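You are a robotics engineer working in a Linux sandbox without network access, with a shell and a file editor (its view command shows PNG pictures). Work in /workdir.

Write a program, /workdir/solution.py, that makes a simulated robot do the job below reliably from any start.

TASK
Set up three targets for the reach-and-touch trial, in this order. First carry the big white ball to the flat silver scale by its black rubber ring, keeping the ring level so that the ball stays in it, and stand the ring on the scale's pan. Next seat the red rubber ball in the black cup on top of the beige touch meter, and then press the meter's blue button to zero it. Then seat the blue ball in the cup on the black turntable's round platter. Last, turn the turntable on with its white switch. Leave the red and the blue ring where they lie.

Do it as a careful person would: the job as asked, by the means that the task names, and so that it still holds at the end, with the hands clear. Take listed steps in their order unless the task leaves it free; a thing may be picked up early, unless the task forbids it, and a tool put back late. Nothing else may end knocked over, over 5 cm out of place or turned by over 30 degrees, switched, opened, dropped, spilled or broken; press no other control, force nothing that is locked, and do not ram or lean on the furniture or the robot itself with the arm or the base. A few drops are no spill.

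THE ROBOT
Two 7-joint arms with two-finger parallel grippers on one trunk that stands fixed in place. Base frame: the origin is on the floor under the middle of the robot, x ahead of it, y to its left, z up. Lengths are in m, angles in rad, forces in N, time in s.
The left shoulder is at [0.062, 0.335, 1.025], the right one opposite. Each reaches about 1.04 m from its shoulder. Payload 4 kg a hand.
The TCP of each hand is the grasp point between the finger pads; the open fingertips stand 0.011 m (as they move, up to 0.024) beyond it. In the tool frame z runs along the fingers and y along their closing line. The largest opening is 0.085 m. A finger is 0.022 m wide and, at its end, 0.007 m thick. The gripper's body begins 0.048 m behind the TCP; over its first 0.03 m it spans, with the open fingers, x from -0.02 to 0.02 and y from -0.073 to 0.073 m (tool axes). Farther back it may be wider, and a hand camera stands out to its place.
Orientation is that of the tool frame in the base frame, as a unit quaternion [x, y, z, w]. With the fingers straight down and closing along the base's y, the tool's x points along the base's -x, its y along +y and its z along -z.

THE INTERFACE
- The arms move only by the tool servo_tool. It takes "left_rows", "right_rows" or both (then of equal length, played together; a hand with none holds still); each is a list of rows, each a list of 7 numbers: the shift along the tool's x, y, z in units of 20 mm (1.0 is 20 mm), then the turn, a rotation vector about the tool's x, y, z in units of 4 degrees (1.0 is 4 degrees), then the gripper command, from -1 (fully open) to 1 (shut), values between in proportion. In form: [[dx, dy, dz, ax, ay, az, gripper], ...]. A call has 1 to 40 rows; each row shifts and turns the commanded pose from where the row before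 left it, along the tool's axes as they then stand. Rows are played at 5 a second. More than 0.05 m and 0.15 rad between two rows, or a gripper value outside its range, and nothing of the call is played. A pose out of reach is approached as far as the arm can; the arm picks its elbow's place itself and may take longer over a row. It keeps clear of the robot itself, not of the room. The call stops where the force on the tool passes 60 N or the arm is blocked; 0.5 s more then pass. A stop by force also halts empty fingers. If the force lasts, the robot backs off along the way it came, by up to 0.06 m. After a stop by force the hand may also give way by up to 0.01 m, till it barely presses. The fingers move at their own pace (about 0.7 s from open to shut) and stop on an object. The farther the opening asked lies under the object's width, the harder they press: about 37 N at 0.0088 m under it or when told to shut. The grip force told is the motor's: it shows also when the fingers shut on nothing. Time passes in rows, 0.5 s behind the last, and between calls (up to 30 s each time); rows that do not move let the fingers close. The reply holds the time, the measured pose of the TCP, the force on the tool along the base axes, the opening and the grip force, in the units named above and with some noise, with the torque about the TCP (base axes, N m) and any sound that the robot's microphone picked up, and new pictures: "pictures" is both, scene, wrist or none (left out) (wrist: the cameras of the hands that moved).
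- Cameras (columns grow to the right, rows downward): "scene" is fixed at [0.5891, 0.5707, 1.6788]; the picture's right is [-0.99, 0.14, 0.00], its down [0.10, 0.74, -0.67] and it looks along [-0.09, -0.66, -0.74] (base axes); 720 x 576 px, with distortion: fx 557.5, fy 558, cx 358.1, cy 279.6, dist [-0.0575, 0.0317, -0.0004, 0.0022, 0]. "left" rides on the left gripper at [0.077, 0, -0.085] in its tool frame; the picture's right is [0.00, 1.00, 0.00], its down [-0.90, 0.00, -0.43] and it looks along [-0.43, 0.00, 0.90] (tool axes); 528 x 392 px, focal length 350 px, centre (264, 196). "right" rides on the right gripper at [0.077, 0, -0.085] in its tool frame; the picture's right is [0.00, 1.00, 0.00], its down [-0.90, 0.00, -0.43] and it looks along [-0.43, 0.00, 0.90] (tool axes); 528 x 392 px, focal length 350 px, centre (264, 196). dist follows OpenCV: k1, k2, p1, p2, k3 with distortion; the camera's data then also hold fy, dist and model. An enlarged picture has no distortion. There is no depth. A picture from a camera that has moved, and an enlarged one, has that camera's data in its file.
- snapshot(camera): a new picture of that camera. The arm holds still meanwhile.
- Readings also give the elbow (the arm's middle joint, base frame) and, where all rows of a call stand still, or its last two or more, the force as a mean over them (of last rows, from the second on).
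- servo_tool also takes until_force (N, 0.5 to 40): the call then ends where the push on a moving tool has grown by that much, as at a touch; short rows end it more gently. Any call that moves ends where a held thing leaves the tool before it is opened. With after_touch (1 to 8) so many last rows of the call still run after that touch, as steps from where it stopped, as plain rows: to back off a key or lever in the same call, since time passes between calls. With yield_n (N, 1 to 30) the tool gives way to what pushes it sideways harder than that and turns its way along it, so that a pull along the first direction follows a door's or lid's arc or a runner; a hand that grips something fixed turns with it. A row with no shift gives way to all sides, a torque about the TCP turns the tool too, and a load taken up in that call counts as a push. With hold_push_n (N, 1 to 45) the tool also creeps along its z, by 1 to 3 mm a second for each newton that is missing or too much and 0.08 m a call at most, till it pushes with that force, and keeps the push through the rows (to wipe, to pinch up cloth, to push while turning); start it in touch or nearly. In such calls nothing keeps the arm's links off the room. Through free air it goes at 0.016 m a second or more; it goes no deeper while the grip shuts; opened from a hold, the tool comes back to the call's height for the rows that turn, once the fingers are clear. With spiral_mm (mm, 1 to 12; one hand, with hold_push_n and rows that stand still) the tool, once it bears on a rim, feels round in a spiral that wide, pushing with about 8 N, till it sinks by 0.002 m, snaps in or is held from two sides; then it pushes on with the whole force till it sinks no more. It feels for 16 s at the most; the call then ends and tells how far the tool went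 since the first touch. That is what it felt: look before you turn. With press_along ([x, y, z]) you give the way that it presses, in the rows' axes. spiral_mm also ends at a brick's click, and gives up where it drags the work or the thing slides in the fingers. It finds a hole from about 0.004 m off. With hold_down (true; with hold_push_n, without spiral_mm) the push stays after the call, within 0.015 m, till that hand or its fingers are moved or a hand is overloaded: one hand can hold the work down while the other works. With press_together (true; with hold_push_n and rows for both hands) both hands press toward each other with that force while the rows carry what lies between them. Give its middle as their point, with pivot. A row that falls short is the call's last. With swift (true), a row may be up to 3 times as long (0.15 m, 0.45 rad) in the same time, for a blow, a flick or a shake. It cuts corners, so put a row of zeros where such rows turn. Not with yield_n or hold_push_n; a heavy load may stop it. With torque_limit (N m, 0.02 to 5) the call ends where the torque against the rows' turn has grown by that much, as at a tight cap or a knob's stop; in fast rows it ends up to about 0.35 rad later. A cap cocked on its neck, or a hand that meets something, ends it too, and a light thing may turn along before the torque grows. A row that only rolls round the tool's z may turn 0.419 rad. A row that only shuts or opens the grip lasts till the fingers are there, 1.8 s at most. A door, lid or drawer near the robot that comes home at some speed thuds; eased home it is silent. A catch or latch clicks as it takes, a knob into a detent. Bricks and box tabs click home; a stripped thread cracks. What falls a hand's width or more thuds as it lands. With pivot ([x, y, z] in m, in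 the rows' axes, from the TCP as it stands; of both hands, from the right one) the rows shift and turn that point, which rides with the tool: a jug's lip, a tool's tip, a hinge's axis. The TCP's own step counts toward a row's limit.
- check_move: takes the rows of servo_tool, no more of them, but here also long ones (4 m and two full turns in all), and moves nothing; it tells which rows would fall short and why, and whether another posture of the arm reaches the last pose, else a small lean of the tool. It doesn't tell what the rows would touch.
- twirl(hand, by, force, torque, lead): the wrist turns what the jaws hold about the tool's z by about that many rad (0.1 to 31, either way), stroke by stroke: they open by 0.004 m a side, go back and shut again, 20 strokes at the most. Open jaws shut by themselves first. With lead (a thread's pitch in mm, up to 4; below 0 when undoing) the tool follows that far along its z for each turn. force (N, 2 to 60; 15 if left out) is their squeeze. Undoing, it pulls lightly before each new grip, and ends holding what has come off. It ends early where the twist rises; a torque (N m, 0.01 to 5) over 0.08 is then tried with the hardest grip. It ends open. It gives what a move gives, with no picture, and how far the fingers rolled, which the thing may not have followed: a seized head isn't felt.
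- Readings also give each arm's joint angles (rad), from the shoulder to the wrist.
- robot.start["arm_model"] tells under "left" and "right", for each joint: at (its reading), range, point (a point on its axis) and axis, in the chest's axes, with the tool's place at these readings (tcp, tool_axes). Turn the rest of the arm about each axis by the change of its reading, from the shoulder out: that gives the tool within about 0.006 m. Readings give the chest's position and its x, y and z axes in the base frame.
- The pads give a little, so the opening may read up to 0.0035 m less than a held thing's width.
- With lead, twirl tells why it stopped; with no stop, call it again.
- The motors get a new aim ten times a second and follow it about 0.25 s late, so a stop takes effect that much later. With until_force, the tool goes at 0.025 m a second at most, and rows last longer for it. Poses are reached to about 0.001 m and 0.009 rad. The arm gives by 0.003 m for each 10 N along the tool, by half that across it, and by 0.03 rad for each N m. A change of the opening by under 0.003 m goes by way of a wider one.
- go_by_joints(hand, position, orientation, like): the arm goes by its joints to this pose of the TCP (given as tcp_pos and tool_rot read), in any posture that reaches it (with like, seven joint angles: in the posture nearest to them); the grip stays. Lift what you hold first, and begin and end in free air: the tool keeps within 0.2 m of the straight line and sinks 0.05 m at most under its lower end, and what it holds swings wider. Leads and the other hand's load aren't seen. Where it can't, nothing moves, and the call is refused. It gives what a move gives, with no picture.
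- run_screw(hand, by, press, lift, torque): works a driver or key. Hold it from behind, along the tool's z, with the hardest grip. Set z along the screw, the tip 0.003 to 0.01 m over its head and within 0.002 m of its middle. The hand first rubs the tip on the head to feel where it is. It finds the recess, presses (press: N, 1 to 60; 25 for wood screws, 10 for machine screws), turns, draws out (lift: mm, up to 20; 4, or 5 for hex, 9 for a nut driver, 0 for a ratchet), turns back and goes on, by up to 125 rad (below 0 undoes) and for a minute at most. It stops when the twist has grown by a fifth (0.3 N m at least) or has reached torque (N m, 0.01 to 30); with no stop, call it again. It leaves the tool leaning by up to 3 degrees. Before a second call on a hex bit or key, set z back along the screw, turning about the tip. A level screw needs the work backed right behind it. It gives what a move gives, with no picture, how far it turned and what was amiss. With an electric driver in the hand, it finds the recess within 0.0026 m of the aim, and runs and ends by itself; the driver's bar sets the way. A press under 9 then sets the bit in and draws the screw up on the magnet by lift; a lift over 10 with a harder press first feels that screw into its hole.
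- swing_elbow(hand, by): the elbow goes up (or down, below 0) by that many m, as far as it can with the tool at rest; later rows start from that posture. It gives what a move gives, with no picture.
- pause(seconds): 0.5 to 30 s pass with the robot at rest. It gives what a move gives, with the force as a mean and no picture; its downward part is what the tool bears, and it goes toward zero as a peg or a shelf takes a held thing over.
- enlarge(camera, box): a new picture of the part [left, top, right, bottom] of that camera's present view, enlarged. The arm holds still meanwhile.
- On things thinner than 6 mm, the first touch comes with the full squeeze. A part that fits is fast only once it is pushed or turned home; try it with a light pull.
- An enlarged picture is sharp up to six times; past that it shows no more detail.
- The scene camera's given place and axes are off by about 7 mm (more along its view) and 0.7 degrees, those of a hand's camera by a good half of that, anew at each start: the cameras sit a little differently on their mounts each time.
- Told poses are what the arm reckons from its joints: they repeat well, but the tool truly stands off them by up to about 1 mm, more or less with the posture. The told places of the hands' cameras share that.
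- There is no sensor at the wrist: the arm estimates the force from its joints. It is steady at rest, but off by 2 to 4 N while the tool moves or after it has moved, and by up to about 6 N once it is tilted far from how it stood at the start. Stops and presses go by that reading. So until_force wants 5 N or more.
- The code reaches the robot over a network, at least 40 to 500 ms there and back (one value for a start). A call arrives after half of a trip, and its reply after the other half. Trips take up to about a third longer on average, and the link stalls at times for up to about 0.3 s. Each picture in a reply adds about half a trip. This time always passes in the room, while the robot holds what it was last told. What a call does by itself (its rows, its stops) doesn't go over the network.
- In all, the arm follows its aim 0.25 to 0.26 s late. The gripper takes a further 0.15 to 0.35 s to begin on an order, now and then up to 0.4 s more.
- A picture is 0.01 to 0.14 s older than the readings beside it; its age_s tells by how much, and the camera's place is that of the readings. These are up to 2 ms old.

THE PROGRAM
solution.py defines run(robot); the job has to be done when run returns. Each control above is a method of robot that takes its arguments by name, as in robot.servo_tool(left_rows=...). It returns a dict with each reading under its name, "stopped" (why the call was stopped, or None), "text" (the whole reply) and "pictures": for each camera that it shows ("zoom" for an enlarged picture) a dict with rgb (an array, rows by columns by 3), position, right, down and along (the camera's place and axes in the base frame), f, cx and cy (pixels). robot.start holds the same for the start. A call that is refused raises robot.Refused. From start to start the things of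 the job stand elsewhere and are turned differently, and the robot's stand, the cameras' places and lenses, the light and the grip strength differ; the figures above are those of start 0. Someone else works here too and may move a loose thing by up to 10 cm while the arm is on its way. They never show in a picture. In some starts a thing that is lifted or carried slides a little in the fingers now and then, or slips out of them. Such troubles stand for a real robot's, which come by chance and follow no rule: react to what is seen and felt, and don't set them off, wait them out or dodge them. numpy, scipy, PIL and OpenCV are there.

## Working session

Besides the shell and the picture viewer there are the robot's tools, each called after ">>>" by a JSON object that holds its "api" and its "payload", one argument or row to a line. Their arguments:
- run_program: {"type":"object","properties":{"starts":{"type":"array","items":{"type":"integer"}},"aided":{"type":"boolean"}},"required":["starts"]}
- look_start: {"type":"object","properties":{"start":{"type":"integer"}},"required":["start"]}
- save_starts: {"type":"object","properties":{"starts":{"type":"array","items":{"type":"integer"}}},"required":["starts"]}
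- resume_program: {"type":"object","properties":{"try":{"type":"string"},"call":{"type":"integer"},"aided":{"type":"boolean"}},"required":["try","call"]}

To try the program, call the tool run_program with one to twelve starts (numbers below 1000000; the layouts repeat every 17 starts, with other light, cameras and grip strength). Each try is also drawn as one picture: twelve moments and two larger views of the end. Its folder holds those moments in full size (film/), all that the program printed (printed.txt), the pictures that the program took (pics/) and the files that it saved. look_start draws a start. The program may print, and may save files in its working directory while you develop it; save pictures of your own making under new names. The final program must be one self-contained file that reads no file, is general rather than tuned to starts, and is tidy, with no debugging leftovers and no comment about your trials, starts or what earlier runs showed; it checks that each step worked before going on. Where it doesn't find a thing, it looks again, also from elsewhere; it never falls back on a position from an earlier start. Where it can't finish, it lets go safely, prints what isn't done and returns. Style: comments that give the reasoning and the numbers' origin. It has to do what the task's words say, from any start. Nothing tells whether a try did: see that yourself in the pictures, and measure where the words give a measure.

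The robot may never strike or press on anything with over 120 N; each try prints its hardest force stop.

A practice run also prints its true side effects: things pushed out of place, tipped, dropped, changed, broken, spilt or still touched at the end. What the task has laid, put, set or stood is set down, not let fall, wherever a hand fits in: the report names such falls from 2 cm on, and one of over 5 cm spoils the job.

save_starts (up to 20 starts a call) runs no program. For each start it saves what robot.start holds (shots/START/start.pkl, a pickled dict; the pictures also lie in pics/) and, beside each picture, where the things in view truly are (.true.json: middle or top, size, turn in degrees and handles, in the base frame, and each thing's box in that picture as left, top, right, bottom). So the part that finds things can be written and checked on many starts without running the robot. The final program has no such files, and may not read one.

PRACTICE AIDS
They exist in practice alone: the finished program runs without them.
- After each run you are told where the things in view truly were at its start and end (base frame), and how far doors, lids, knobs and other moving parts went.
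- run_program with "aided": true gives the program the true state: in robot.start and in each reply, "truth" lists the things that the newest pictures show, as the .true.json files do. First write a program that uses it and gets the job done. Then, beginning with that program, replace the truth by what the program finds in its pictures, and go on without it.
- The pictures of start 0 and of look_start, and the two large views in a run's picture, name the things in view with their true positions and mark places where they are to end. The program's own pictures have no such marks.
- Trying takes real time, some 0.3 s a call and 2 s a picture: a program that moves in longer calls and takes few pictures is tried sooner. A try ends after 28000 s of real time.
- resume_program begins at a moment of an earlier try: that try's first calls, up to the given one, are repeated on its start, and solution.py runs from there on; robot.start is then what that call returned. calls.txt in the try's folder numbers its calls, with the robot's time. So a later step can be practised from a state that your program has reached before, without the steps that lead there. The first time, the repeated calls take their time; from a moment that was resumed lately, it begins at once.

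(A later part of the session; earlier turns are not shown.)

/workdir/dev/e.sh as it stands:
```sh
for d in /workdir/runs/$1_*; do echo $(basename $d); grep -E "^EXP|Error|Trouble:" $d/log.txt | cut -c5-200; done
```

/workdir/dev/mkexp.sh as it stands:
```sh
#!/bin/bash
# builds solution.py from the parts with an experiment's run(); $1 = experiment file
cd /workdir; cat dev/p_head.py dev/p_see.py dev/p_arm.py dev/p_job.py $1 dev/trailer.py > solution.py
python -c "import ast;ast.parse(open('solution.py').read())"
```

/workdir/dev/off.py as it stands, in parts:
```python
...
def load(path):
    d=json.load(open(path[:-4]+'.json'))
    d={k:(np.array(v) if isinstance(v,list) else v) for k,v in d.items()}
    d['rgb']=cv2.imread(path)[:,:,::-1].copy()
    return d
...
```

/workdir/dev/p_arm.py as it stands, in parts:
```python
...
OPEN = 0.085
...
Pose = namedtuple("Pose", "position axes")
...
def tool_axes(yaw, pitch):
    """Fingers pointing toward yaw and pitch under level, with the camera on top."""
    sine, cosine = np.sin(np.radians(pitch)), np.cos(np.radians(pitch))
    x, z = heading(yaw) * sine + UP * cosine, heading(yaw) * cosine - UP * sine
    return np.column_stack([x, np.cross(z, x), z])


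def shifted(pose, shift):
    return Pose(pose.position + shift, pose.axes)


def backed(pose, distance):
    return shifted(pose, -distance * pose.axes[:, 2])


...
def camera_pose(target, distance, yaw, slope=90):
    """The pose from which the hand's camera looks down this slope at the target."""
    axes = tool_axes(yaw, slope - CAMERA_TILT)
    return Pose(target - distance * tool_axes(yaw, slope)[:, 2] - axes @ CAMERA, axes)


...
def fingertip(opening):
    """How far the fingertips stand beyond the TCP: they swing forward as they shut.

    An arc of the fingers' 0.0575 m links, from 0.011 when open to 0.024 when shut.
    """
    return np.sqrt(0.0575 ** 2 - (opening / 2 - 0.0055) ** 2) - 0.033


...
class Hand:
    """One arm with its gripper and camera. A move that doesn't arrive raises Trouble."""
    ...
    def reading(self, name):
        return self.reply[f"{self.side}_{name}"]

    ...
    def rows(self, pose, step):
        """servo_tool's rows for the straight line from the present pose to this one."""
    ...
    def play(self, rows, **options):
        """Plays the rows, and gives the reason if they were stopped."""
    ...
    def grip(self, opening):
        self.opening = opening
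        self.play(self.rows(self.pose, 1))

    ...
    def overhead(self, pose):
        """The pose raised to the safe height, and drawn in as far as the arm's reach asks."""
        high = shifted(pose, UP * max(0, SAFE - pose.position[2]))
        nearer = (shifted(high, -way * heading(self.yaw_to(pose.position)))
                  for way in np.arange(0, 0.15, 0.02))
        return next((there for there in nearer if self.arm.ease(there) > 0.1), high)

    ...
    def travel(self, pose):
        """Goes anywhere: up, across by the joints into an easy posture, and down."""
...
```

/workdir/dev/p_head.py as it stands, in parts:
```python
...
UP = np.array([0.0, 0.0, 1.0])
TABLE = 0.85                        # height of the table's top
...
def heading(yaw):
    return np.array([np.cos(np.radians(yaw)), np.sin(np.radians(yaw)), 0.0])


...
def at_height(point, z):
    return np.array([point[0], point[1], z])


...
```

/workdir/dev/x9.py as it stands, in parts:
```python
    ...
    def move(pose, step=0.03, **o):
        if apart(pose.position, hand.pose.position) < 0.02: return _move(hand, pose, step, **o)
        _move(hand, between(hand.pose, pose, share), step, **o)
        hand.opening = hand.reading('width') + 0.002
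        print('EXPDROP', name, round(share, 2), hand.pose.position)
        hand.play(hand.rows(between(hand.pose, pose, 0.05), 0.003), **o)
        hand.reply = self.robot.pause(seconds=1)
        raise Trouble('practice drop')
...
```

```bash
cd /workdir; cat > dev/x20.py <<'EOF'

def pose_at(foot, yaw, short, pitch, skim):
    axes = tool_axes(yaw, pitch)
    corner = foot + skim * UP - heading(yaw) * (short + 0.013 * np.tan(np.radians(pitch)))
    return Pose(corner + 0.011 * axes[:, 0] - fingertip(0.078) * axes[:, 2], axes)

def run(robot):
    h = Hand(robot, "right"); yaw = 55
    def state():
        T = robot.snapshot(camera='right')['truth']
        b = next((np.array(t['centre']) for t in T if t['name'] == 'white ball'), None)
        c = [t for t in T if t['name'] == 'rubber ball ring']
        t = min(c, key=lambda t: np.linalg.norm(t['centre'] - (h.pose.position if b is None else b)), default=None)
        return (None, None, b) if t is None else (np.array(t['centre']), t['tilt'], b)
    def tell():
        c, tilt, b = state()
        if c is None or b is None: return 'gone'
        return f"w{1000 * h.reading('width'):.1f} {h.reading('grasp_force'):.0f}N ring{(1000 * (c - h.pose.position) @ h.pose.axes).round(0)} t{tilt} ball{(1000 * (b - h.pose.position) @ h.pose.axes).round(0)}"
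    h.travel(camera_pose(np.array([0.7, -0.3, 0.88]), 0.3, 0))
    c, _, b = state(); home = at_height(c, TABLE)
    pose = pose_at(home, yaw, 0.05, 26, 0.006)
    h.travel(h.overhead(pose)); h.move(pose)
    pose = pose_at(home, yaw, 0.006, 26, 0.0024)
    h.move(backed(pose, 0.015), 0.02)
    h.move(pose, 0.008, within=0.0007)
    for o in (0.07, 0.062): h.grip(o)
    print('EXP', tell())
    h.move(shifted(h.pose, 0.06 * UP), 0.012)
    print('EXP', tell())
    if home[1] < -0.32:
        h.grip(OPEN); robot.pause(seconds=2); print('EXP opened', tell())
    else:
        for pitch in (42, 52, 58, 64, 70, 76):
            s = h.play(h.rows(Pose(h.pose.position, tool_axes(yaw, pitch)), 0.006))
            print('EXP', pitch, s, tell())
EOF
dev/mkexp.sh dev/x20.py
```

```text
(no output)
```

>>> {"api": "run_program", "payload": {
  "starts": [220,138],
  "aided": true
}}

```text
start 220: the program ran to its end; ended at 40 s after 27 calls; force stops 0; side effects: rubber ball ring was let fall 4 cm into its place; picture: runs/049_start220/film.png
truly, at the start (base frame, m): rubber ball ring middle [0.71, -0.27, 0.857], turned -90.0 degrees; bench scale pan top [0.488, -0.083, 0.868], turned -90.0 degrees; red ball middle [0.52, -0.23, 0.88], turned -90.0 degrees; touch meter seat top [0.76, -0.02, 0.917], turned -90.0 degrees; zero button middle [0.629, -0.065, 0.909], slid to -0.0 (shut 0.0, open 0.004); blue ball middle [0.48, 0.23, 0.878], turned -90.0 degrees; turntable cup top [0.775, 0.195, 0.914], turned -90.0 degrees; turntable switch middle [0.622, 0.32, 0.905], turned to -25.0 degrees (shut -25.0, open 25.0); rubber ball ring middle [0.48, 0.23, 0.857], turned -90.0 degrees; speed dial middle [0.628, 0.17, 0.91], turned to -50.0 degrees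 (shut -50.0, open 50.0); touch meter switch middle [0.633, 0.028, 0.91], turned to 25.0 degrees (shut -25.0, open 25.0)
truly, at the end (base frame, m): rubber ball ring middle [0.692, -0.297, 0.857], turned -105.0 degrees; bench scale pan top [0.488, -0.083, 0.868], turned -90.0 degrees; red ball middle [0.52, -0.23, 0.88], turned -90.0 degrees; touch meter seat top [0.76, -0.02, 0.917], turned -90.0 degrees; zero button middle [0.629, -0.065, 0.909], slid to -0.0 (shut 0.0, open 0.004); blue ball middle [0.48, 0.23, 0.878], turned -90.0 degrees; turntable cup top [0.775, 0.195, 0.914], turned -90.0 degrees; turntable switch middle [0.622, 0.32, 0.905], turned to -25.0 degrees (shut -25.0, open 25.0); white ball middle [0.835, -0.16, 0.9], turned 50.0 degrees; rubber ball ring middle [0.52, -0.23, 0.857], turned -90.0 degrees; touch meter cup middle [0.76, -0.02, 0.92], slid to 0.0 (shut -0.001, open 0.006); bench scale middle [0.47, -0.083, 0.859], turned -90.0 degrees; touch meter switch middle [0.633, 0.028, 0.91], turned to 25.0 degrees (shut -25.0, open 25.0); bench scale tare button middle [0.384, -0.138, 0.869], slid to -0.0 (shut 0.0, open 0.002); touch meter cord middle [0.945, -0.025, 0.859]; rubber ball ring middle [0.48, 0.23, 0.857], turned -90.0 degrees
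truly, parts that move: zero button slides from 0 (shut) to 4 (open) mm: -0 at the start, -0 to -0 on the way, -0 at the end; turntable switch turns from -25 (shut) to 25 (open) degrees: -25 at the start, -25 to -25 on the way, -25 at the end; speed dial turns from -50 (shut) to 50 (open) degrees: -50 at the start, -50 to -50 on the way, -50 at the end; touch meter switch turns from -25 (shut) to 25 (open) degrees: 25 at the start, 25 to 25 on the way, 25 at the end; touch meter cup slides from -1 (shut) to 6 (open) mm: 0 at the start, 0 to 0 on the way, 0 at the end; bench scale tare button slides from 0 (shut) to 2 (open) mm: -0 at the start, -0 to -0 on the way, -0 at the end

start 138: the program ran to its end; ended at 31 s after 18 calls; force stops 0; side effects: ball ring was dropped, not set down; rubber ball ring was let fall 6 cm into its place; picture: runs/049_start138/film.png
truly, at the start (base frame, m): rubber ball ring middle [0.66, -0.37, 0.857], turned -90.0 degrees; bench scale pan top [0.438, -0.075, 0.868], turned -90.0 degrees; red ball middle [0.47, -0.33, 0.88], turned -90.0 degrees; touch meter seat top [0.71, -0.12, 0.917], turned -90.0 degrees; zero button middle [0.579, -0.165, 0.909], slid to -0.0 (shut 0.0, open 0.004); blue ball middle [0.43, 0.13, 0.878], turned -90.0 degrees; turntable cup top [0.725, 0.095, 0.914], turned -90.0 degrees; turntable switch middle [0.572, 0.22, 0.905], turned to -25.0 degrees (shut -25.0, open 25.0); rubber ball ring middle [0.43, 0.13, 0.857], turned -90.0 degrees; bench scale tare button middle [0.334, -0.13, 0.869], slid to -0.0 (shut 0.0, open 0.002); speed dial middle [0.578, 0.07, 0.91], turned to -50.0 degrees (shut -50.0, open 50.0); bench scale middle [0.42, -0.075, 0.859], turned -90.0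 degrees; rubber ball ring middle [0.47, -0.33, 0.857], turned -90.0 degrees; touch meter switch middle [0.583, -0.072, 0.91], turned to 25.0 degrees (shut -25.0, open 25.0)
truly, at the end (base frame, m): rubber ball ring middle [0.656, -0.38, 0.857], turned -96.0 degrees; bench scale pan top [0.438, -0.075, 0.868], turned -90.0 degrees; red ball middle [0.47, -0.33, 0.88], turned -90.0 degrees; touch meter seat top [0.71, -0.12, 0.917], turned -90.0 degrees; zero button middle [0.579, -0.165, 0.909], slid to -0.0 (shut 0.0, open 0.004); blue ball middle [0.43, 0.13, 0.878], turned -90.0 degrees; turntable cup top [0.725, 0.095, 0.914], turned -90.0 degrees; turntable switch middle [0.572, 0.22, 0.905], turned to -25.0 degrees (shut -25.0, open 25.0); white ball middle [0.785, -0.258, 0.9], turned 58.0 degrees; rubber ball ring middle [0.47, -0.33, 0.857], turned -90.0 degrees; touch meter cup middle [0.71, -0.12, 0.92], slid to 0.0 (shut -0.001, open 0.006); touch meter switch middle [0.583, -0.072, 0.91], turned to 25.0 degrees (shut -25.0, open 25.0); rubber ball ring middle [0.43, 0.13, 0.857], turned -90.0 degrees; speed dial middle [0.578, 0.07, 0.91], turned to -50.0 degrees (shut -50.0, open 50.0); touch meter cord middle [0.895, -0.125, 0.859]; bench scale middle [0.42, -0.075, 0.859], turned -90.0 degrees
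truly, parts that move: zero button slides from 0 (shut) to 4 (open) mm: -0 at the start, -0 to -0 on the way, -0 at the end; turntable switch turns from -25 (shut) to 25 (open) degrees: -25 at the start, -25 to -25 on the way, -25 at the end; bench scale tare button slides from 0 (shut) to 2 (open) mm: -0 at the start, -0 to -0 on the way, -0 at the end; speed dial turns from -50 (shut) to 50 (open) degrees: -50 at the start, -50 to -50 on the way, -50 at the end; touch meter switch turns from -25 (shut) to 25 (open) degrees: 25 at the start, 25 to 25 on the way, 25 at the end; touch meter cup slides from -1 (shut) to 6 (open) mm: 0 at the start, 0 to 0 on the way, 0 at the end
```

```bash
cd /workdir; dev/e.sh 049
```

```text
049_start138
w74.4 37N ring[-1. -1. 24.] t0 ball[46. -0.  7.]
w74.0 37N ring[ 0. -0. 25.] t0 ball[46. -0.  6.]
opened w85.2 0N ring[-60.   3.  41.] t0 ball[ 56.  38. 178.]
049_start220
w74.9 37N ring[-1.  0. 24.] t0 ball[45. -1.  6.]
w74.5 38N ring[-1.  0. 23.] t0 ball[45. -0.  6.]
42 None w74.5 36N ring[-1. -0. 24.] t16 ball[45. -1.  6.]
52 None w74.5 37N ring[-1. -0. 24.] t26 ball[45. -0.  7.]
58 None w74.5 37N ring[-1. -0. 23.] t32 ball[45. -1.  6.]
64 None w63.1 8N ring[-2. -0. 27.] t38 ball[151.  39. 104.]
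70 stopped in row 2 (right hand): the held thing left the tool; the commanded pose is now the measured one w62.3 0N ring[-43.   0.  58.] t0 ball[150.  39. 104.]
76 None w62.3 0N ring[-30.  -0.  65.] t0 ball[169.  39.  71.]
```

```bash
cd /workdir; sed -i 's/^CASES = .*/CASES = [(26, 0.006, 0.0016, (0.070, 0.062))]/; s/^N = .*/N = 12/' dev/x19.py; dev/mkexp.sh dev/x19.py
```

```text
(no output)
```

>>> {"api": "run_program", "payload": {
  "starts": [220,222,138],
  "aided": true
}}

```text
start 220: the program ran to its end; ended at 225 s after 144 calls; force stops 0; side effects: ball ring was dropped, not set down; rubber ball ring was let fall 7 cm into its place; picture: runs/050_start220/film.png
truly, at the start (base frame, m): rubber ball ring middle [0.71, -0.27, 0.857], turned -90.0 degrees; bench scale pan top [0.488, -0.083, 0.868], turned -90.0 degrees; red ball middle [0.52, -0.23, 0.88], turned -90.0 degrees; touch meter seat top [0.76, -0.02, 0.917], turned -90.0 degrees; zero button middle [0.629, -0.065, 0.909], slid to -0.0 (shut 0.0, open 0.004); blue ball middle [0.48, 0.23, 0.878], turned -90.0 degrees; turntable cup top [0.775, 0.195, 0.914], turned -90.0 degrees; turntable switch middle [0.622, 0.32, 0.905], turned to -25.0 degrees (shut -25.0, open 25.0); rubber ball ring middle [0.48, 0.23, 0.857], turned -90.0 degrees; speed dial middle [0.628, 0.17, 0.91], turned to -50.0 degrees (shut -50.0, open 50.0); touch meter switch middle [0.633, 0.028, 0.91], turned to 25.0 degrees (shut -25.0, open 25.0)
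truly, at the end (base frame, m): rubber ball ring middle [0.686, -0.307, 0.857], turned -88.0 degrees; bench scale pan top [0.488, -0.083, 0.868], turned -90.0 degrees; red ball middle [0.52, -0.23, 0.88], turned -90.0 degrees; touch meter seat top [0.76, -0.02, 0.917], turned -90.0 degrees; zero button middle [0.629, -0.065, 0.909], slid to -0.0 (shut 0.0, open 0.004); blue ball middle [0.48, 0.23, 0.878], turned -90.0 degrees; turntable cup top [0.775, 0.195, 0.914], turned -90.0 degrees; turntable switch middle [0.622, 0.32, 0.905], turned to -25.0 degrees (shut -25.0, open 25.0); rubber ball ring middle [0.52, -0.23, 0.857], turned -90.0 degrees; touch meter cup middle [0.76, -0.02, 0.92], slid to 0.0 (shut -0.001, open 0.006); white ball middle [0.918, -0.163, 0.9], turned 128.0 degrees; touch meter switch middle [0.633, 0.028, 0.91], turned to 25.0 degrees (shut -25.0, open 25.0); bench scale middle [0.47, -0.083, 0.859], turned -90.0 degrees; bench scale tare button middle [0.384, -0.138, 0.869], slid to -0.0 (shut 0.0, open 0.002); touch meter cord middle [0.945, -0.025, 0.859]; lens cap middle [0.92, 0.055, 0.902], turned -88.0 degrees
truly, parts that move: zero button slides from 0 (shut) to 4 (open) mm: -0 at the start, -0 to -0 on the way, -0 at the end; turntable switch turns from -25 (shut) to 25 (open) degrees: -25 at the start, -25 to -25 on the way, -25 at the end; speed dial turns from -50 (shut) to 50 (open) degrees: -50 at the start, -50 to -50 on the way, -50 at the end; touch meter switch turns from -25 (shut) to 25 (open) degrees: 25 at the start, 25 to 25 on the way, 25 at the end; touch meter cup slides from -1 (shut) to 6 (open) mm: 0 at the start, 0 to 0 on the way, 0 at the end; bench scale tare button slides from 0 (shut) to 2 (open) mm: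 -0 at the start, -0 to -0 on the way, -0 at the end

start 222: the program ran to its end; ended at 36 s after 17 calls; force stops 0; side effects: ball ring was dropped, not set down; rubber ball ring was let fall 8 cm into its place; picture: runs/050_start222/film.png
truly, at the start (base frame, m): rubber ball ring middle [0.71, -0.27, 0.857], turned -90.0 degrees; bench scale pan top [0.488, 0.068, 0.868], turned -90.0 degrees; red ball middle [0.52, -0.23, 0.88], turned -90.0 degrees; touch meter seat top [0.76, -0.02, 0.917], turned -90.0 degrees; zero button middle [0.629, -0.065, 0.909], slid to -0.0 (shut 0.0, open 0.004); blue ball middle [0.48, 0.23, 0.878], turned -90.0 degrees; turntable cup top [0.775, 0.195, 0.914], turned -90.0 degrees; turntable switch middle [0.622, 0.32, 0.905], turned to -25.0 degrees (shut -25.0, open 25.0); rubber ball ring middle [0.48, 0.23, 0.857], turned -90.0 degrees; speed dial middle [0.628, 0.17, 0.91], turned to -50.0 degrees (shut -50.0, open 50.0); bench scale middle [0.47, 0.068, 0.859], turned -90.0 degrees; bench scale tare button middle [0.384, 0.013, 0.869], slid to -0.0 (shut 0.0, open 0.002); touch meter switch middle [0.633, 0.028, 0.91], turned to 25.0 degrees (shut -25.0, open 25.0); rubber ball ring middle [0.52, -0.23, 0.857], turned -90.0 degrees; turntable platter middle [0.775, 0.232, 0.906], turned to 0.0 degrees (shut 0.0, open 360.0)
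truly, at the end (base frame, m): rubber ball ring middle [0.69, -0.288, 0.857], turned -105.0 degrees; bench scale pan top [0.488, 0.068, 0.868], turned -90.0 degrees; red ball middle [0.52, -0.23, 0.88], turned -90.0 degrees; touch meter seat top [0.76, -0.02, 0.917], turned -90.0 degrees; zero button middle [0.629, -0.065, 0.909], slid to -0.0 (shut 0.0, open 0.004); blue ball middle [0.48, 0.23, 0.878], turned -90.0 degrees; turntable cup top [0.775, 0.195, 0.914], turned -90.0 degrees; turntable switch middle [0.622, 0.32, 0.905], turned to -25.0 degrees (shut -25.0, open 25.0); white ball middle [0.879, -0.176, 0.9], turned 109.0 degrees; rubber ball ring middle [0.52, -0.23, 0.857], turned -90.0 degrees; touch meter cup middle [0.76, -0.02, 0.92], slid to 0.0 (shut -0.001, open 0.006); touch meter switch middle [0.633, 0.028, 0.91], turned to 25.0 degrees (shut -25.0, open 25.0); rubber ball ring middle [0.48, 0.23, 0.857], turned -90.0 degrees; speed dial middle [0.628, 0.17, 0.91], turned to -50.0 degrees (shut -50.0, open 50.0); touch meter cord middle [0.945, -0.025, 0.859]; bench scale middle [0.47, 0.068, 0.859], turned -90.0 degrees
truly, parts that move: zero button slides from 0 (shut) to 4 (open) mm: -0 at the start, -0 to -0 on the way, -0 at the end; turntable switch turns from -25 (shut) to 25 (open) degrees: -25 at the start, -25 to -25 on the way, -25 at the end; speed dial turns from -50 (shut) to 50 (open) degrees: -50 at the start, -50 to -50 on the way, -50 at the end; bench scale tare button slides from 0 (shut) to 2 (open) mm: -0 at the start, -0 to -0 on the way, -0 at the end; touch meter switch turns from -25 (shut) to 25 (open) degrees: 25 at the start, 25 to 25 on the way, 25 at the end; turntable platter turns from 0 (shut) to 360 (open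) degrees: 0 at the start, 0 to 0 on the way, 0 at the end; touch meter cup slides from -1 (shut) to 6 (open) mm: 0 at the start, 0 to 0 on the way, 0 at the end

start 138: the program ran to its end; ended at 80 s after 50 calls; force stops 0; side effects: none; picture: runs/050_start138/film.png
truly, at the start (base frame, m): rubber ball ring middle [0.66, -0.37, 0.857], turned -90.0 degrees; bench scale pan top [0.438, -0.075, 0.868], turned -90.0 degrees; red ball middle [0.47, -0.33, 0.88], turned -90.0 degrees; touch meter seat top [0.71, -0.12, 0.917], turned -90.0 degrees; zero button middle [0.579, -0.165, 0.909], slid to -0.0 (shut 0.0, open 0.004); blue ball middle [0.43, 0.13, 0.878], turned -90.0 degrees; turntable cup top [0.725, 0.095, 0.914], turned -90.0 degrees; turntable switch middle [0.572, 0.22, 0.905], turned to -25.0 degrees (shut -25.0, open 25.0); rubber ball ring middle [0.43, 0.13, 0.857], turned -90.0 degrees; bench scale tare button middle [0.334, -0.13, 0.869], slid to -0.0 (shut 0.0, open 0.002); speed dial middle [0.578, 0.07, 0.91], turned to -50.0 degrees (shut -50.0, open 50.0); bench scale middle [0.42, -0.075, 0.859], turned -90.0 degrees; rubber ball ring middle [0.47, -0.33, 0.857], turned -90.0 degrees; touch meter switch middle [0.583, -0.072, 0.91], turned to 25.0 degrees (shut -25.0, open 25.0)
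truly, at the end (base frame, m): rubber ball ring middle [0.651, -0.381, 0.857], turned -94.0 degrees; bench scale pan top [0.438, -0.075, 0.868], turned -90.0 degrees; red ball middle [0.47, -0.33, 0.88], turned -90.0 degrees; touch meter seat top [0.71, -0.12, 0.917], turned -90.0 degrees; zero button middle [0.579, -0.165, 0.909], slid to -0.0 (shut 0.0, open 0.004); blue ball middle [0.43, 0.13, 0.878], turned -90.0 degrees; turntable cup top [0.725, 0.095, 0.914], turned -90.0 degrees; turntable switch middle [0.572, 0.22, 0.905], turned to -25.0 degrees (shut -25.0, open 25.0); rubber ball ring middle [0.47, -0.33, 0.857], turned -90.0 degrees; white ball middle [0.833, -0.262, 0.9], turned 118.0 degrees; touch meter cup middle [0.71, -0.12, 0.92], slid to 0.0 (shut -0.001, open 0.006); touch meter switch middle [0.583, -0.072, 0.91], turned to 25.0 degrees (shut -25.0, open 25.0); rubber ball ring middle [0.43, 0.13, 0.857], turned -90.0 degrees; speed dial middle [0.578, 0.07, 0.91], turned to -50.0 degrees (shut -50.0, open 50.0); touch meter cord middle [0.895, -0.125, 0.859]; bench scale middle [0.42, -0.075, 0.859], turned -90.0 degrees
truly, parts that move: zero button slides from 0 (shut) to 4 (open) mm: -0 at the start, -0 to -0 on the way, -0 at the end; turntable switch turns from -25 (shut) to 25 (open) degrees: -25 at the start, -25 to -25 on the way, -25 at the end; bench scale tare button slides from 0 (shut) to 2 (open) mm: -0 at the start, -0 to -0 on the way, -0 at the end; speed dial turns from -50 (shut) to 50 (open) degrees: -50 at the start, -50 to -50 on the way, -50 at the end; touch meter switch turns from -25 (shut) to 25 (open) degrees: 25 at the start, 25 to 25 on the way, 25 at the end; touch meter cup slides from -1 (shut) to 6 (open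) mm: 0 at the start, 0 to 0 on the way, 0 at the end
```

```bash
cd /workdir; dev/e.sh 050; sed -i 's/^CASES = .*/CASES = [(26, 0.006, 0.0032, (0.070, 0.062))]/; s/^N = .*/N = 12/' dev/x19.py; dev/mkexp.sh dev/x19.py
```

```text
050_start138
level 0.0002
0 (26, 0.006, 0.0016) w75.1 37N ring[-1. 22.] t0 ball[4 3] -> w75.1 37N ring[-1. 23.] t0 ball[4 3] 
1 (26, 0.006, 0.0016) w74.4 38N ring[-0. 24.] t0 ball[4 3] -> w74.4 36N ring[-1. 24.] t0 ball[4 4] 
2 (26, 0.006, 0.0016) w74.4 37N ring[-1. 24.] t0 ball[4 4] -> w74.4 37N ring[-1. 24.] t0 ball[4 4] 
3 (26, 0.006, 0.0016) w74.8 38N ring[-1. 24.] t0 ball[4 4] -> w61.9 0N ring[-80.  45.] t0 ball[202 -2] LEFT
050_start220
level 0.0001
0 (26, 0.006, 0.0016) w74.9 38N ring[-0. 23.] t0 ball[4 3] -> w74.9 37N ring[ 0. 24.] t0 ball[4 3] 
1 (26, 0.006, 0.0016) w74.9 38N ring[-1. 23.] t0 ball[5 4] -> w74.9 37N ring[-2. 24.] t0 ball[5 4] 
2 (26, 0.006, 0.0016) w74.9 37N ring[-1. 23.] t0 ball[4 4] -> w74.9 36N ring[-1. 23.] t0 ball[4 4] 
3 (26, 0.006, 0.0016) w74.9 37N ring[ 0. 23.] t0 ball[3 3] -> w74.9 36N ring[-0. 23.] t0 ball[4 3] 
4 (26, 0.006, 0.0016) w74.5 37N ring[-0. 24.] t0 ball[4 3] -> w74.5 37N ring[-0. 24.] t0 ball[4 3] 
5 (26, 0.006, 0.0016) w74.5 37N ring[-1. 23.] t0 ball[5 4] -> w74.5 37N ring[-1. 24.] t0 ball[5 4] 
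6 (26, 0.006, 0.0016) w74.5 37N ring[-1. 25.] t0 ball[4 4] -> w74.5 36N ring[-1. 25.] t0 ball[5 4] 
7 (26, 0.006, 0.0016) w74.5 37N ring[-0. 23.] t0 ball[4 3] -> w74.5 37N ring[-1. 24.] t0 ball[4 4] 
8 (26, 0.006, 0.0016) w74.5 36N ring[-1. 24.] t0 ball[4 4] -> w74.5 37N ring[-1. 24.] t0 ball[5 4] 
9 (26, 0.006, 0.0016) w74.9 37N ring[-0. 23.] t0 ball[4 3] -> w74.9 37N ring[ 0. 23.] t0 ball[4 3] 
10 (26, 0.006, 0.0016) w74.5 37N ring[ 0. 23.] t0 ball[4 3] -> w74.5 37N ring[-0. 24.] t0 ball[4 3] 
11 (26, 0.006, 0.0016) w74.9 37N ring[-1. 23.] t0 ball[5 4] -> w62.3 0N ring[-111.   -8.] t0 ball[251 -2] LEFT
050_start222
level -0.0003
0 (26, 0.006, 0.0016) w74.9 34N ring[-1. 23.] t0 ball[5 4] -> w66.7 0N ring[-108.   -5.] t0 ball[200 -2] LEFT
```

>>> {"api": "run_program", "payload": {
  "starts": [220,222,138],
  "aided": true
}}

```text
start 220: the program ran to its end; ended at 64 s after 39 calls; force stops 0; side effects: none; picture: runs/051_start220/film.png
truly, at the start (base frame, m): rubber ball ring middle [0.71, -0.27, 0.857], turned -90.0 degrees; bench scale pan top [0.488, -0.083, 0.868], turned -90.0 degrees; red ball middle [0.52, -0.23, 0.88], turned -90.0 degrees; touch meter seat top [0.76, -0.02, 0.917], turned -90.0 degrees; zero button middle [0.629, -0.065, 0.909], slid to -0.0 (shut 0.0, open 0.004); blue ball middle [0.48, 0.23, 0.878], turned -90.0 degrees; turntable cup top [0.775, 0.195, 0.914], turned -90.0 degrees; turntable switch middle [0.622, 0.32, 0.905], turned to -25.0 degrees (shut -25.0, open 25.0); rubber ball ring middle [0.48, 0.23, 0.857], turned -90.0 degrees; speed dial middle [0.628, 0.17, 0.91], turned to -50.0 degrees (shut -50.0, open 50.0); touch meter switch middle [0.633, 0.028, 0.91], turned to 25.0 degrees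 (shut -25.0, open 25.0)
truly, at the end (base frame, m): rubber ball ring middle [0.71, -0.268, 0.857], turned -87.0 degrees; bench scale pan top [0.488, -0.083, 0.868], turned -90.0 degrees; red ball middle [0.52, -0.23, 0.88], turned -90.0 degrees; touch meter seat top [0.76, -0.02, 0.917], turned -90.0 degrees; zero button middle [0.629, -0.065, 0.909], slid to -0.0 (shut 0.0, open 0.004); blue ball middle [0.48, 0.23, 0.878], turned -90.0 degrees; turntable cup top [0.775, 0.195, 0.914], turned -90.0 degrees; turntable switch middle [0.622, 0.32, 0.905], turned to -25.0 degrees (shut -25.0, open 25.0); rubber ball ring middle [0.52, -0.23, 0.857], turned -90.0 degrees; white ball middle [0.865, -0.165, 0.9], turned 31.0 degrees; touch meter cup middle [0.76, -0.02, 0.92], slid to 0.0 (shut -0.001, open 0.006); bench scale middle [0.47, -0.083, 0.859], turned -90.0 degrees; touch meter switch middle [0.633, 0.028, 0.91], turned to 25.0 degrees (shut -25.0, open 25.0); bench scale tare button middle [0.384, -0.138, 0.869], slid to -0.0 (shut 0.0, open 0.002); touch meter cord middle [0.945, -0.025, 0.859]; rubber ball ring middle [0.48, 0.23, 0.857], turned -90.0 degrees
truly, parts that move: zero button slides from 0 (shut) to 4 (open) mm: -0 at the start, -0 to -0 on the way, -0 at the end; turntable switch turns from -25 (shut) to 25 (open) degrees: -25 at the start, -25 to -25 on the way, -25 at the end; speed dial turns from -50 (shut) to 50 (open) degrees: -50 at the start, -50 to -50 on the way, -50 at the end; touch meter switch turns from -25 (shut) to 25 (open) degrees: 25 at the start, 25 to 25 on the way, 25 at the end; touch meter cup slides from -1 (shut) to 6 (open) mm: 0 at the start, 0 to 0 on the way, 0 at the end; bench scale tare button slides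 from 0 (shut) to 2 (open) mm: -0 at the start, -0 to -0 on the way, -0 at the end

start 222: the program ran to its end; ended at 55 s after 30 calls; force stops 0; side effects: rubber ball ring was let fall 3 cm into its place; picture: runs/051_start222/film.png
truly, at the start (base frame, m): rubber ball ring middle [0.71, -0.27, 0.857], turned -90.0 degrees; bench scale pan top [0.488, 0.068, 0.868], turned -90.0 degrees; red ball middle [0.52, -0.23, 0.88], turned -90.0 degrees; touch meter seat top [0.76, -0.02, 0.917], turned -90.0 degrees; zero button middle [0.629, -0.065, 0.909], slid to -0.0 (shut 0.0, open 0.004); blue ball middle [0.48, 0.23, 0.878], turned -90.0 degrees; turntable cup top [0.775, 0.195, 0.914], turned -90.0 degrees; turntable switch middle [0.622, 0.32, 0.905], turned to -25.0 degrees (shut -25.0, open 25.0); rubber ball ring middle [0.48, 0.23, 0.857], turned -90.0 degrees; speed dial middle [0.628, 0.17, 0.91], turned to -50.0 degrees (shut -50.0, open 50.0); bench scale middle [0.47, 0.068, 0.859], turned -90.0 degrees; bench scale tare button middle [0.384, 0.013, 0.869], slid to -0.0 (shut 0.0, open 0.002); touch meter switch middle [0.633, 0.028, 0.91], turned to 25.0 degrees (shut -25.0, open 25.0); rubber ball ring middle [0.52, -0.23, 0.857], turned -90.0 degrees; turntable platter middle [0.775, 0.232, 0.906], turned to 0.0 degrees (shut 0.0, open 360.0)
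truly, at the end (base frame, m): rubber ball ring middle [0.691, -0.303, 0.857], turned -79.0 degrees; bench scale pan top [0.488, 0.068, 0.868], turned -90.0 degrees; red ball middle [0.52, -0.23, 0.88], turned -90.0 degrees; touch meter seat top [0.76, -0.02, 0.917], turned -90.0 degrees; zero button middle [0.629, -0.065, 0.909], slid to -0.0 (shut 0.0, open 0.004); blue ball middle [0.48, 0.23, 0.878], turned -90.0 degrees; turntable cup top [0.775, 0.195, 0.914], turned -90.0 degrees; turntable switch middle [0.622, 0.32, 0.905], turned to -25.0 degrees (shut -25.0, open 25.0); white ball middle [0.803, -0.146, 0.9], turned 21.0 degrees; rubber ball ring middle [0.52, -0.23, 0.857], turned -90.0 degrees; touch meter cup middle [0.76, -0.02, 0.92], slid to 0.0 (shut -0.001, open 0.006); rubber ball ring middle [0.48, 0.23, 0.857], turned -90.0 degrees; touch meter switch middle [0.633, 0.028, 0.91], turned to 25.0 degrees (shut -25.0, open 25.0); speed dial middle [0.628, 0.17, 0.91], turned to -50.0 degrees (shut -50.0, open 50.0); bench scale middle [0.47, 0.068, 0.859], turned -90.0 degrees; bench scale tare button middle [0.384, 0.013, 0.869], slid to -0.0 (shut 0.0, open 0.002)
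truly, parts that move: zero button slides from 0 (shut) to 4 (open) mm: -0 at the start, -0 to -0 on the way, -0 at the end; turntable switch turns from -25 (shut) to 25 (open) degrees: -25 at the start, -25 to -25 on the way, -25 at the end; speed dial turns from -50 (shut) to 50 (open) degrees: -50 at the start, -50 to -50 on the way, -50 at the end; bench scale tare button slides from 0 (shut) to 2 (open) mm: -0 at the start, -0 to -0 on the way, -0 at the end; touch meter switch turns from -25 (shut) to 25 (open) degrees: 25 at the start, 25 to 25 on the way, 25 at the end; turntable platter turns from 0 (shut) to 360 (open) degrees: 0 at the start, 0 to 0 on the way, 0 at the end; touch meter cup slides from -1 (shut) to 6 (open) mm: 0 at the start, 0 to 0 on the way, 0 at the end

start 138: the program ran to its end; ended at 65 s after 41 calls; force stops 0; side effects: none; picture: runs/051_start138/film.png
truly, at the start (base frame, m): rubber ball ring middle [0.66, -0.37, 0.857], turned -90.0 degrees; bench scale pan top [0.438, -0.075, 0.868], turned -90.0 degrees; red ball middle [0.47, -0.33, 0.88], turned -90.0 degrees; touch meter seat top [0.71, -0.12, 0.917], turned -90.0 degrees; zero button middle [0.579, -0.165, 0.909], slid to -0.0 (shut 0.0, open 0.004); blue ball middle [0.43, 0.13, 0.878], turned -90.0 degrees; turntable cup top [0.725, 0.095, 0.914], turned -90.0 degrees; turntable switch middle [0.572, 0.22, 0.905], turned to -25.0 degrees (shut -25.0, open 25.0); rubber ball ring middle [0.43, 0.13, 0.857], turned -90.0 degrees; bench scale tare button middle [0.334, -0.13, 0.869], slid to -0.0 (shut 0.0, open 0.002); speed dial middle [0.578, 0.07, 0.91], turned to -50.0 degrees (shut -50.0, open 50.0); bench scale middle [0.42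, -0.075, 0.859], turned -90.0 degrees; rubber ball ring middle [0.47, -0.33, 0.857], turned -90.0 degrees; touch meter switch middle [0.583, -0.072, 0.91], turned to 25.0 degrees (shut -25.0, open 25.0)
truly, at the end (base frame, m): rubber ball ring middle [0.661, -0.368, 0.857], turned -88.0 degrees; bench scale pan top [0.438, -0.075, 0.868], turned -90.0 degrees; red ball middle [0.47, -0.33, 0.88], turned -90.0 degrees; touch meter seat top [0.71, -0.12, 0.917], turned -90.0 degrees; zero button middle [0.579, -0.165, 0.909], slid to -0.0 (shut 0.0, open 0.004); blue ball middle [0.43, 0.13, 0.878], turned -90.0 degrees; turntable cup top [0.725, 0.095, 0.914], turned -90.0 degrees; turntable switch middle [0.572, 0.22, 0.905], turned to -25.0 degrees (shut -25.0, open 25.0); rubber ball ring middle [0.47, -0.33, 0.857], turned -90.0 degrees; white ball middle [0.817, -0.26, 0.9], turned 35.0 degrees; touch meter cup middle [0.71, -0.12, 0.92], slid to 0.0 (shut -0.001, open 0.006); touch meter switch middle [0.583, -0.072, 0.91], turned to 25.0 degrees (shut -25.0, open 25.0); rubber ball ring middle [0.43, 0.13, 0.857], turned -90.0 degrees; touch meter cord middle [0.895, -0.125, 0.859]; speed dial middle [0.578, 0.07, 0.91], turned to -50.0 degrees (shut -50.0, open 50.0); bench scale middle [0.42, -0.075, 0.859], turned -90.0 degrees
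truly, parts that move: zero button slides from 0 (shut) to 4 (open) mm: -0 at the start, -0 to -0 on the way, -0 at the end; turntable switch turns from -25 (shut) to 25 (open) degrees: -25 at the start, -25 to -25 on the way, -25 at the end; bench scale tare button slides from 0 (shut) to 2 (open) mm: -0 at the start, -0 to -0 on the way, -0 at the end; speed dial turns from -50 (shut) to 50 (open) degrees: -50 at the start, -50 to -50 on the way, -50 at the end; touch meter switch turns from -25 (shut) to 25 (open) degrees: 25 at the start, 25 to 25 on the way, 25 at the end; touch meter cup slides from -1 (shut) to 6 (open) mm: 0 at the start, 0 to 0 on the way, 0 at the end
```

```bash
cd /workdir; dev/e.sh 051
```

```text
051_start138
level -0.0001
0 (26, 0.006, 0.0032) w63.6 8N ring[-0. 27.] t1 ball[9 7] -> w64.3 7N ring[-1. 26.] t1 ball[9 6] 
1 (26, 0.006, 0.0032) w64.8 7N ring[-1. 25.] t1 ball[9 7] -> w64.8 7N ring[-1. 25.] t1 ball[10 6] 
2 (26, 0.006, 0.0032) w63.6 8N ring[-1. 28.] t1 ball[9 7] -> w61.9 0N ring[-26.  37.] t0 ball[171 -2] LEFT
051_start220
level -0.0
0 (26, 0.006, 0.0032) w63.5 8N ring[-1. 27.] t1 ball[10 7] -> w64.2 6N ring[-2. 27.] t1 ball[10 7] 
1 (26, 0.006, 0.0032) w62.7 12N ring[-2. 26.] t1 ball[11 7] -> w64.2 7N ring[-1. 28.] t1 ball[9 7] 
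2 (26, 0.006, 0.0032) w63.8 12N ring[-1. 27.] t1 ball[10 7] -> w62.7 0N ring[-33.  41.] t0 ball[171 -2] LEFT
051_start222
level -0.0001
0 (26, 0.006, 0.0032) w63.6 4N ring[-1. 27.] t1 ball[9 7] -> w64.4 7N ring[-1. 27.] t1 ball[9 7] 
1 (26, 0.006, 0.0032) w64.0 9N ring[-2. 26.] t1 ball[9 7] -> w61.2 0N ring[-97.  22.] t0 ball[193 -2] LEFT
```

```bash
cd /workdir; ls shots | head -40; python - <<'EOF'
import json,glob,os,numpy as np
for s in range(17):
    fs=glob.glob(f'shots/{s}/**/*.true.json',recursive=True)
    T={}
    for f in fs:
        d=json.load(open(f))
        d=d if isinstance(d,list) else d.get('things',d)
        for t in d:
            n=t['name']; c=t.get('centre',t.get('top'))
            T.setdefault(n,set()).add((round(c[0],2),round(c[1],2),t.get('yaw',t.get('turn'))))
    print(s,{k:sorted(v) for k,v in T.items() if k in('white ball','red ball','blue ball','bench scale','touch meter seat','turntable platter')})
print(sorted(T))
EOF
```

```text
0
1
10
11
12
13
14
15
16
2
3
4
5
6
7
8
9
0 {'red ball': [(0.57, -0.28, -90.0)], 'touch meter seat': [(0.81, -0.07, -90.0)], 'blue ball': [(0.53, 0.18, -90.0)], 'bench scale': [(0.52, -0.1, -90.0)]}
1 {'red ball': [(0.52, -0.23, -90.0)], 'touch meter seat': [(0.76, -0.02, -90.0)], 'blue ball': [(0.48, 0.23, -90.0)], 'bench scale': [(0.47, 0.07, -90.0)], 'turntable platter': [(0.78, 0.23, None)]}
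2 {'red ball': [(0.47, -0.33, -90.0)], 'touch meter seat': [(0.71, -0.12, -90.0)], 'blue ball': [(0.43, 0.13, -90.0)], 'bench scale': [(0.42, -0.07, -90.0)], 'white ball': [(0.66, -0.37, -90.0)]}
3 {'red ball': [(0.47, -0.23, -90.0)], 'touch meter seat': [(0.71, -0.02, -90.0)], 'blue ball': [(0.43, 0.23, -90.0)], 'bench scale': [(0.42, 0.01, -90.0)], 'turntable platter': [(0.72, 0.23, None)]}
4 {'red ball': [(0.52, -0.28, -90.0)], 'touch meter seat': [(0.76, -0.07, -90.0)], 'blue ball': [(0.48, 0.18, -90.0)], 'bench scale': [(0.47, -0.14, -90.0)]}
5 {'red ball': [(0.47, -0.23, -90.0)], 'touch meter seat': [(0.71, -0.02, -90.0)], 'blue ball': [(0.43, 0.23, -90.0)], 'bench scale': [(0.42, 0.09, -90.0)], 'white ball': [(0.66, -0.27, -90.0)]}
6 {'red ball': [(0.57, -0.23, -90.0)], 'touch meter seat': [(0.81, -0.02, -90.0)], 'blue ball': [(0.53, 0.23, -90.0)], 'bench scale': [(0.52, 0.02, -90.0)]}
7 {'red ball': [(0.52, -0.28, -90.0)], 'touch meter seat': [(0.76, -0.07, -90.0)], 'blue ball': [(0.48, 0.18, -90.0)]}
8 {'red ball': [(0.52, -0.28, -90.0)], 'touch meter seat': [(0.76, -0.07, -90.0)], 'blue ball': [(0.48, 0.18, -90.0)], 'bench scale': [(0.47, 0.01, -90.0)], 'turntable platter': [(0.78, 0.18, None)]}
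9 {'red ball': [(0.47, -0.23, -90.0)], 'touch meter seat': [(0.71, -0.02, -90.0)], 'blue ball': [(0.43, 0.23, -90.0)], 'bench scale': [(0.42, 0.06, -90.0)], 'turntable platter': [(0.72, 0.23, None)]}
10 {'red ball': [(0.57, -0.28, -90.0)], 'touch meter seat': [(0.81, -0.07, -90.0)], 'blue ball': [(0.53, 0.18, -90.0)], 'bench scale': [(0.52, -0.1, -90.0)], 'white ball': [(0.76, -0.32, -90.0)]}
11 {'red ball': [(0.52, -0.23, -90.0)], 'touch meter seat': [(0.76, -0.02, -90.0)], 'blue ball': [(0.48, 0.23, -90.0)], 'bench scale': [(0.47, 0.07, -90.0)], 'turntable platter': [(0.78, 0.23, None)]}
12 {'red ball': [(0.57, -0.23, -90.0)], 'touch meter seat': [(0.81, -0.02, -90.0)], 'blue ball': [(0.53, 0.23, -90.0)], 'bench scale': [(0.52, 0.02, -90.0)]}
13 {'red ball': [(0.52, -0.23, -90.0)], 'touch meter seat': [(0.76, -0.02, -90.0)], 'blue ball': [(0.48, 0.23, -90.0)], 'bench scale': [(0.4, -0.02, -90.0)]}
14 {'red ball': [(0.47, -0.23, -90.0)], 'touch meter seat': [(0.71, -0.02, -90.0)], 'blue ball': [(0.43, 0.23, -90.0)], 'bench scale': [(0.42, -0.06, -90.0)]}
15 {'red ball': [(0.47, -0.28, -90.0)], 'touch meter seat': [(0.71, -0.07, -90.0)], 'blue ball': [(0.43, 0.18, -90.0)], 'bench scale': [(0.42, -0.12, -90.0)], 'white ball': [(0.66, -0.32, -90.0)]}
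16 {'red ball': [(0.52, -0.23, -90.0)], 'touch meter seat': [(0.76, -0.02, -90.0)], 'blue ball': [(0.48, 0.23, -90.0)]}
['bench scale pan', 'blue ball', 'red ball', 'rubber ball ring', 'speed dial', 'touch meter seat', 'touch meter switch', 'touch probe', 'turntable cup', 'turntable switch', 'zero button']
```

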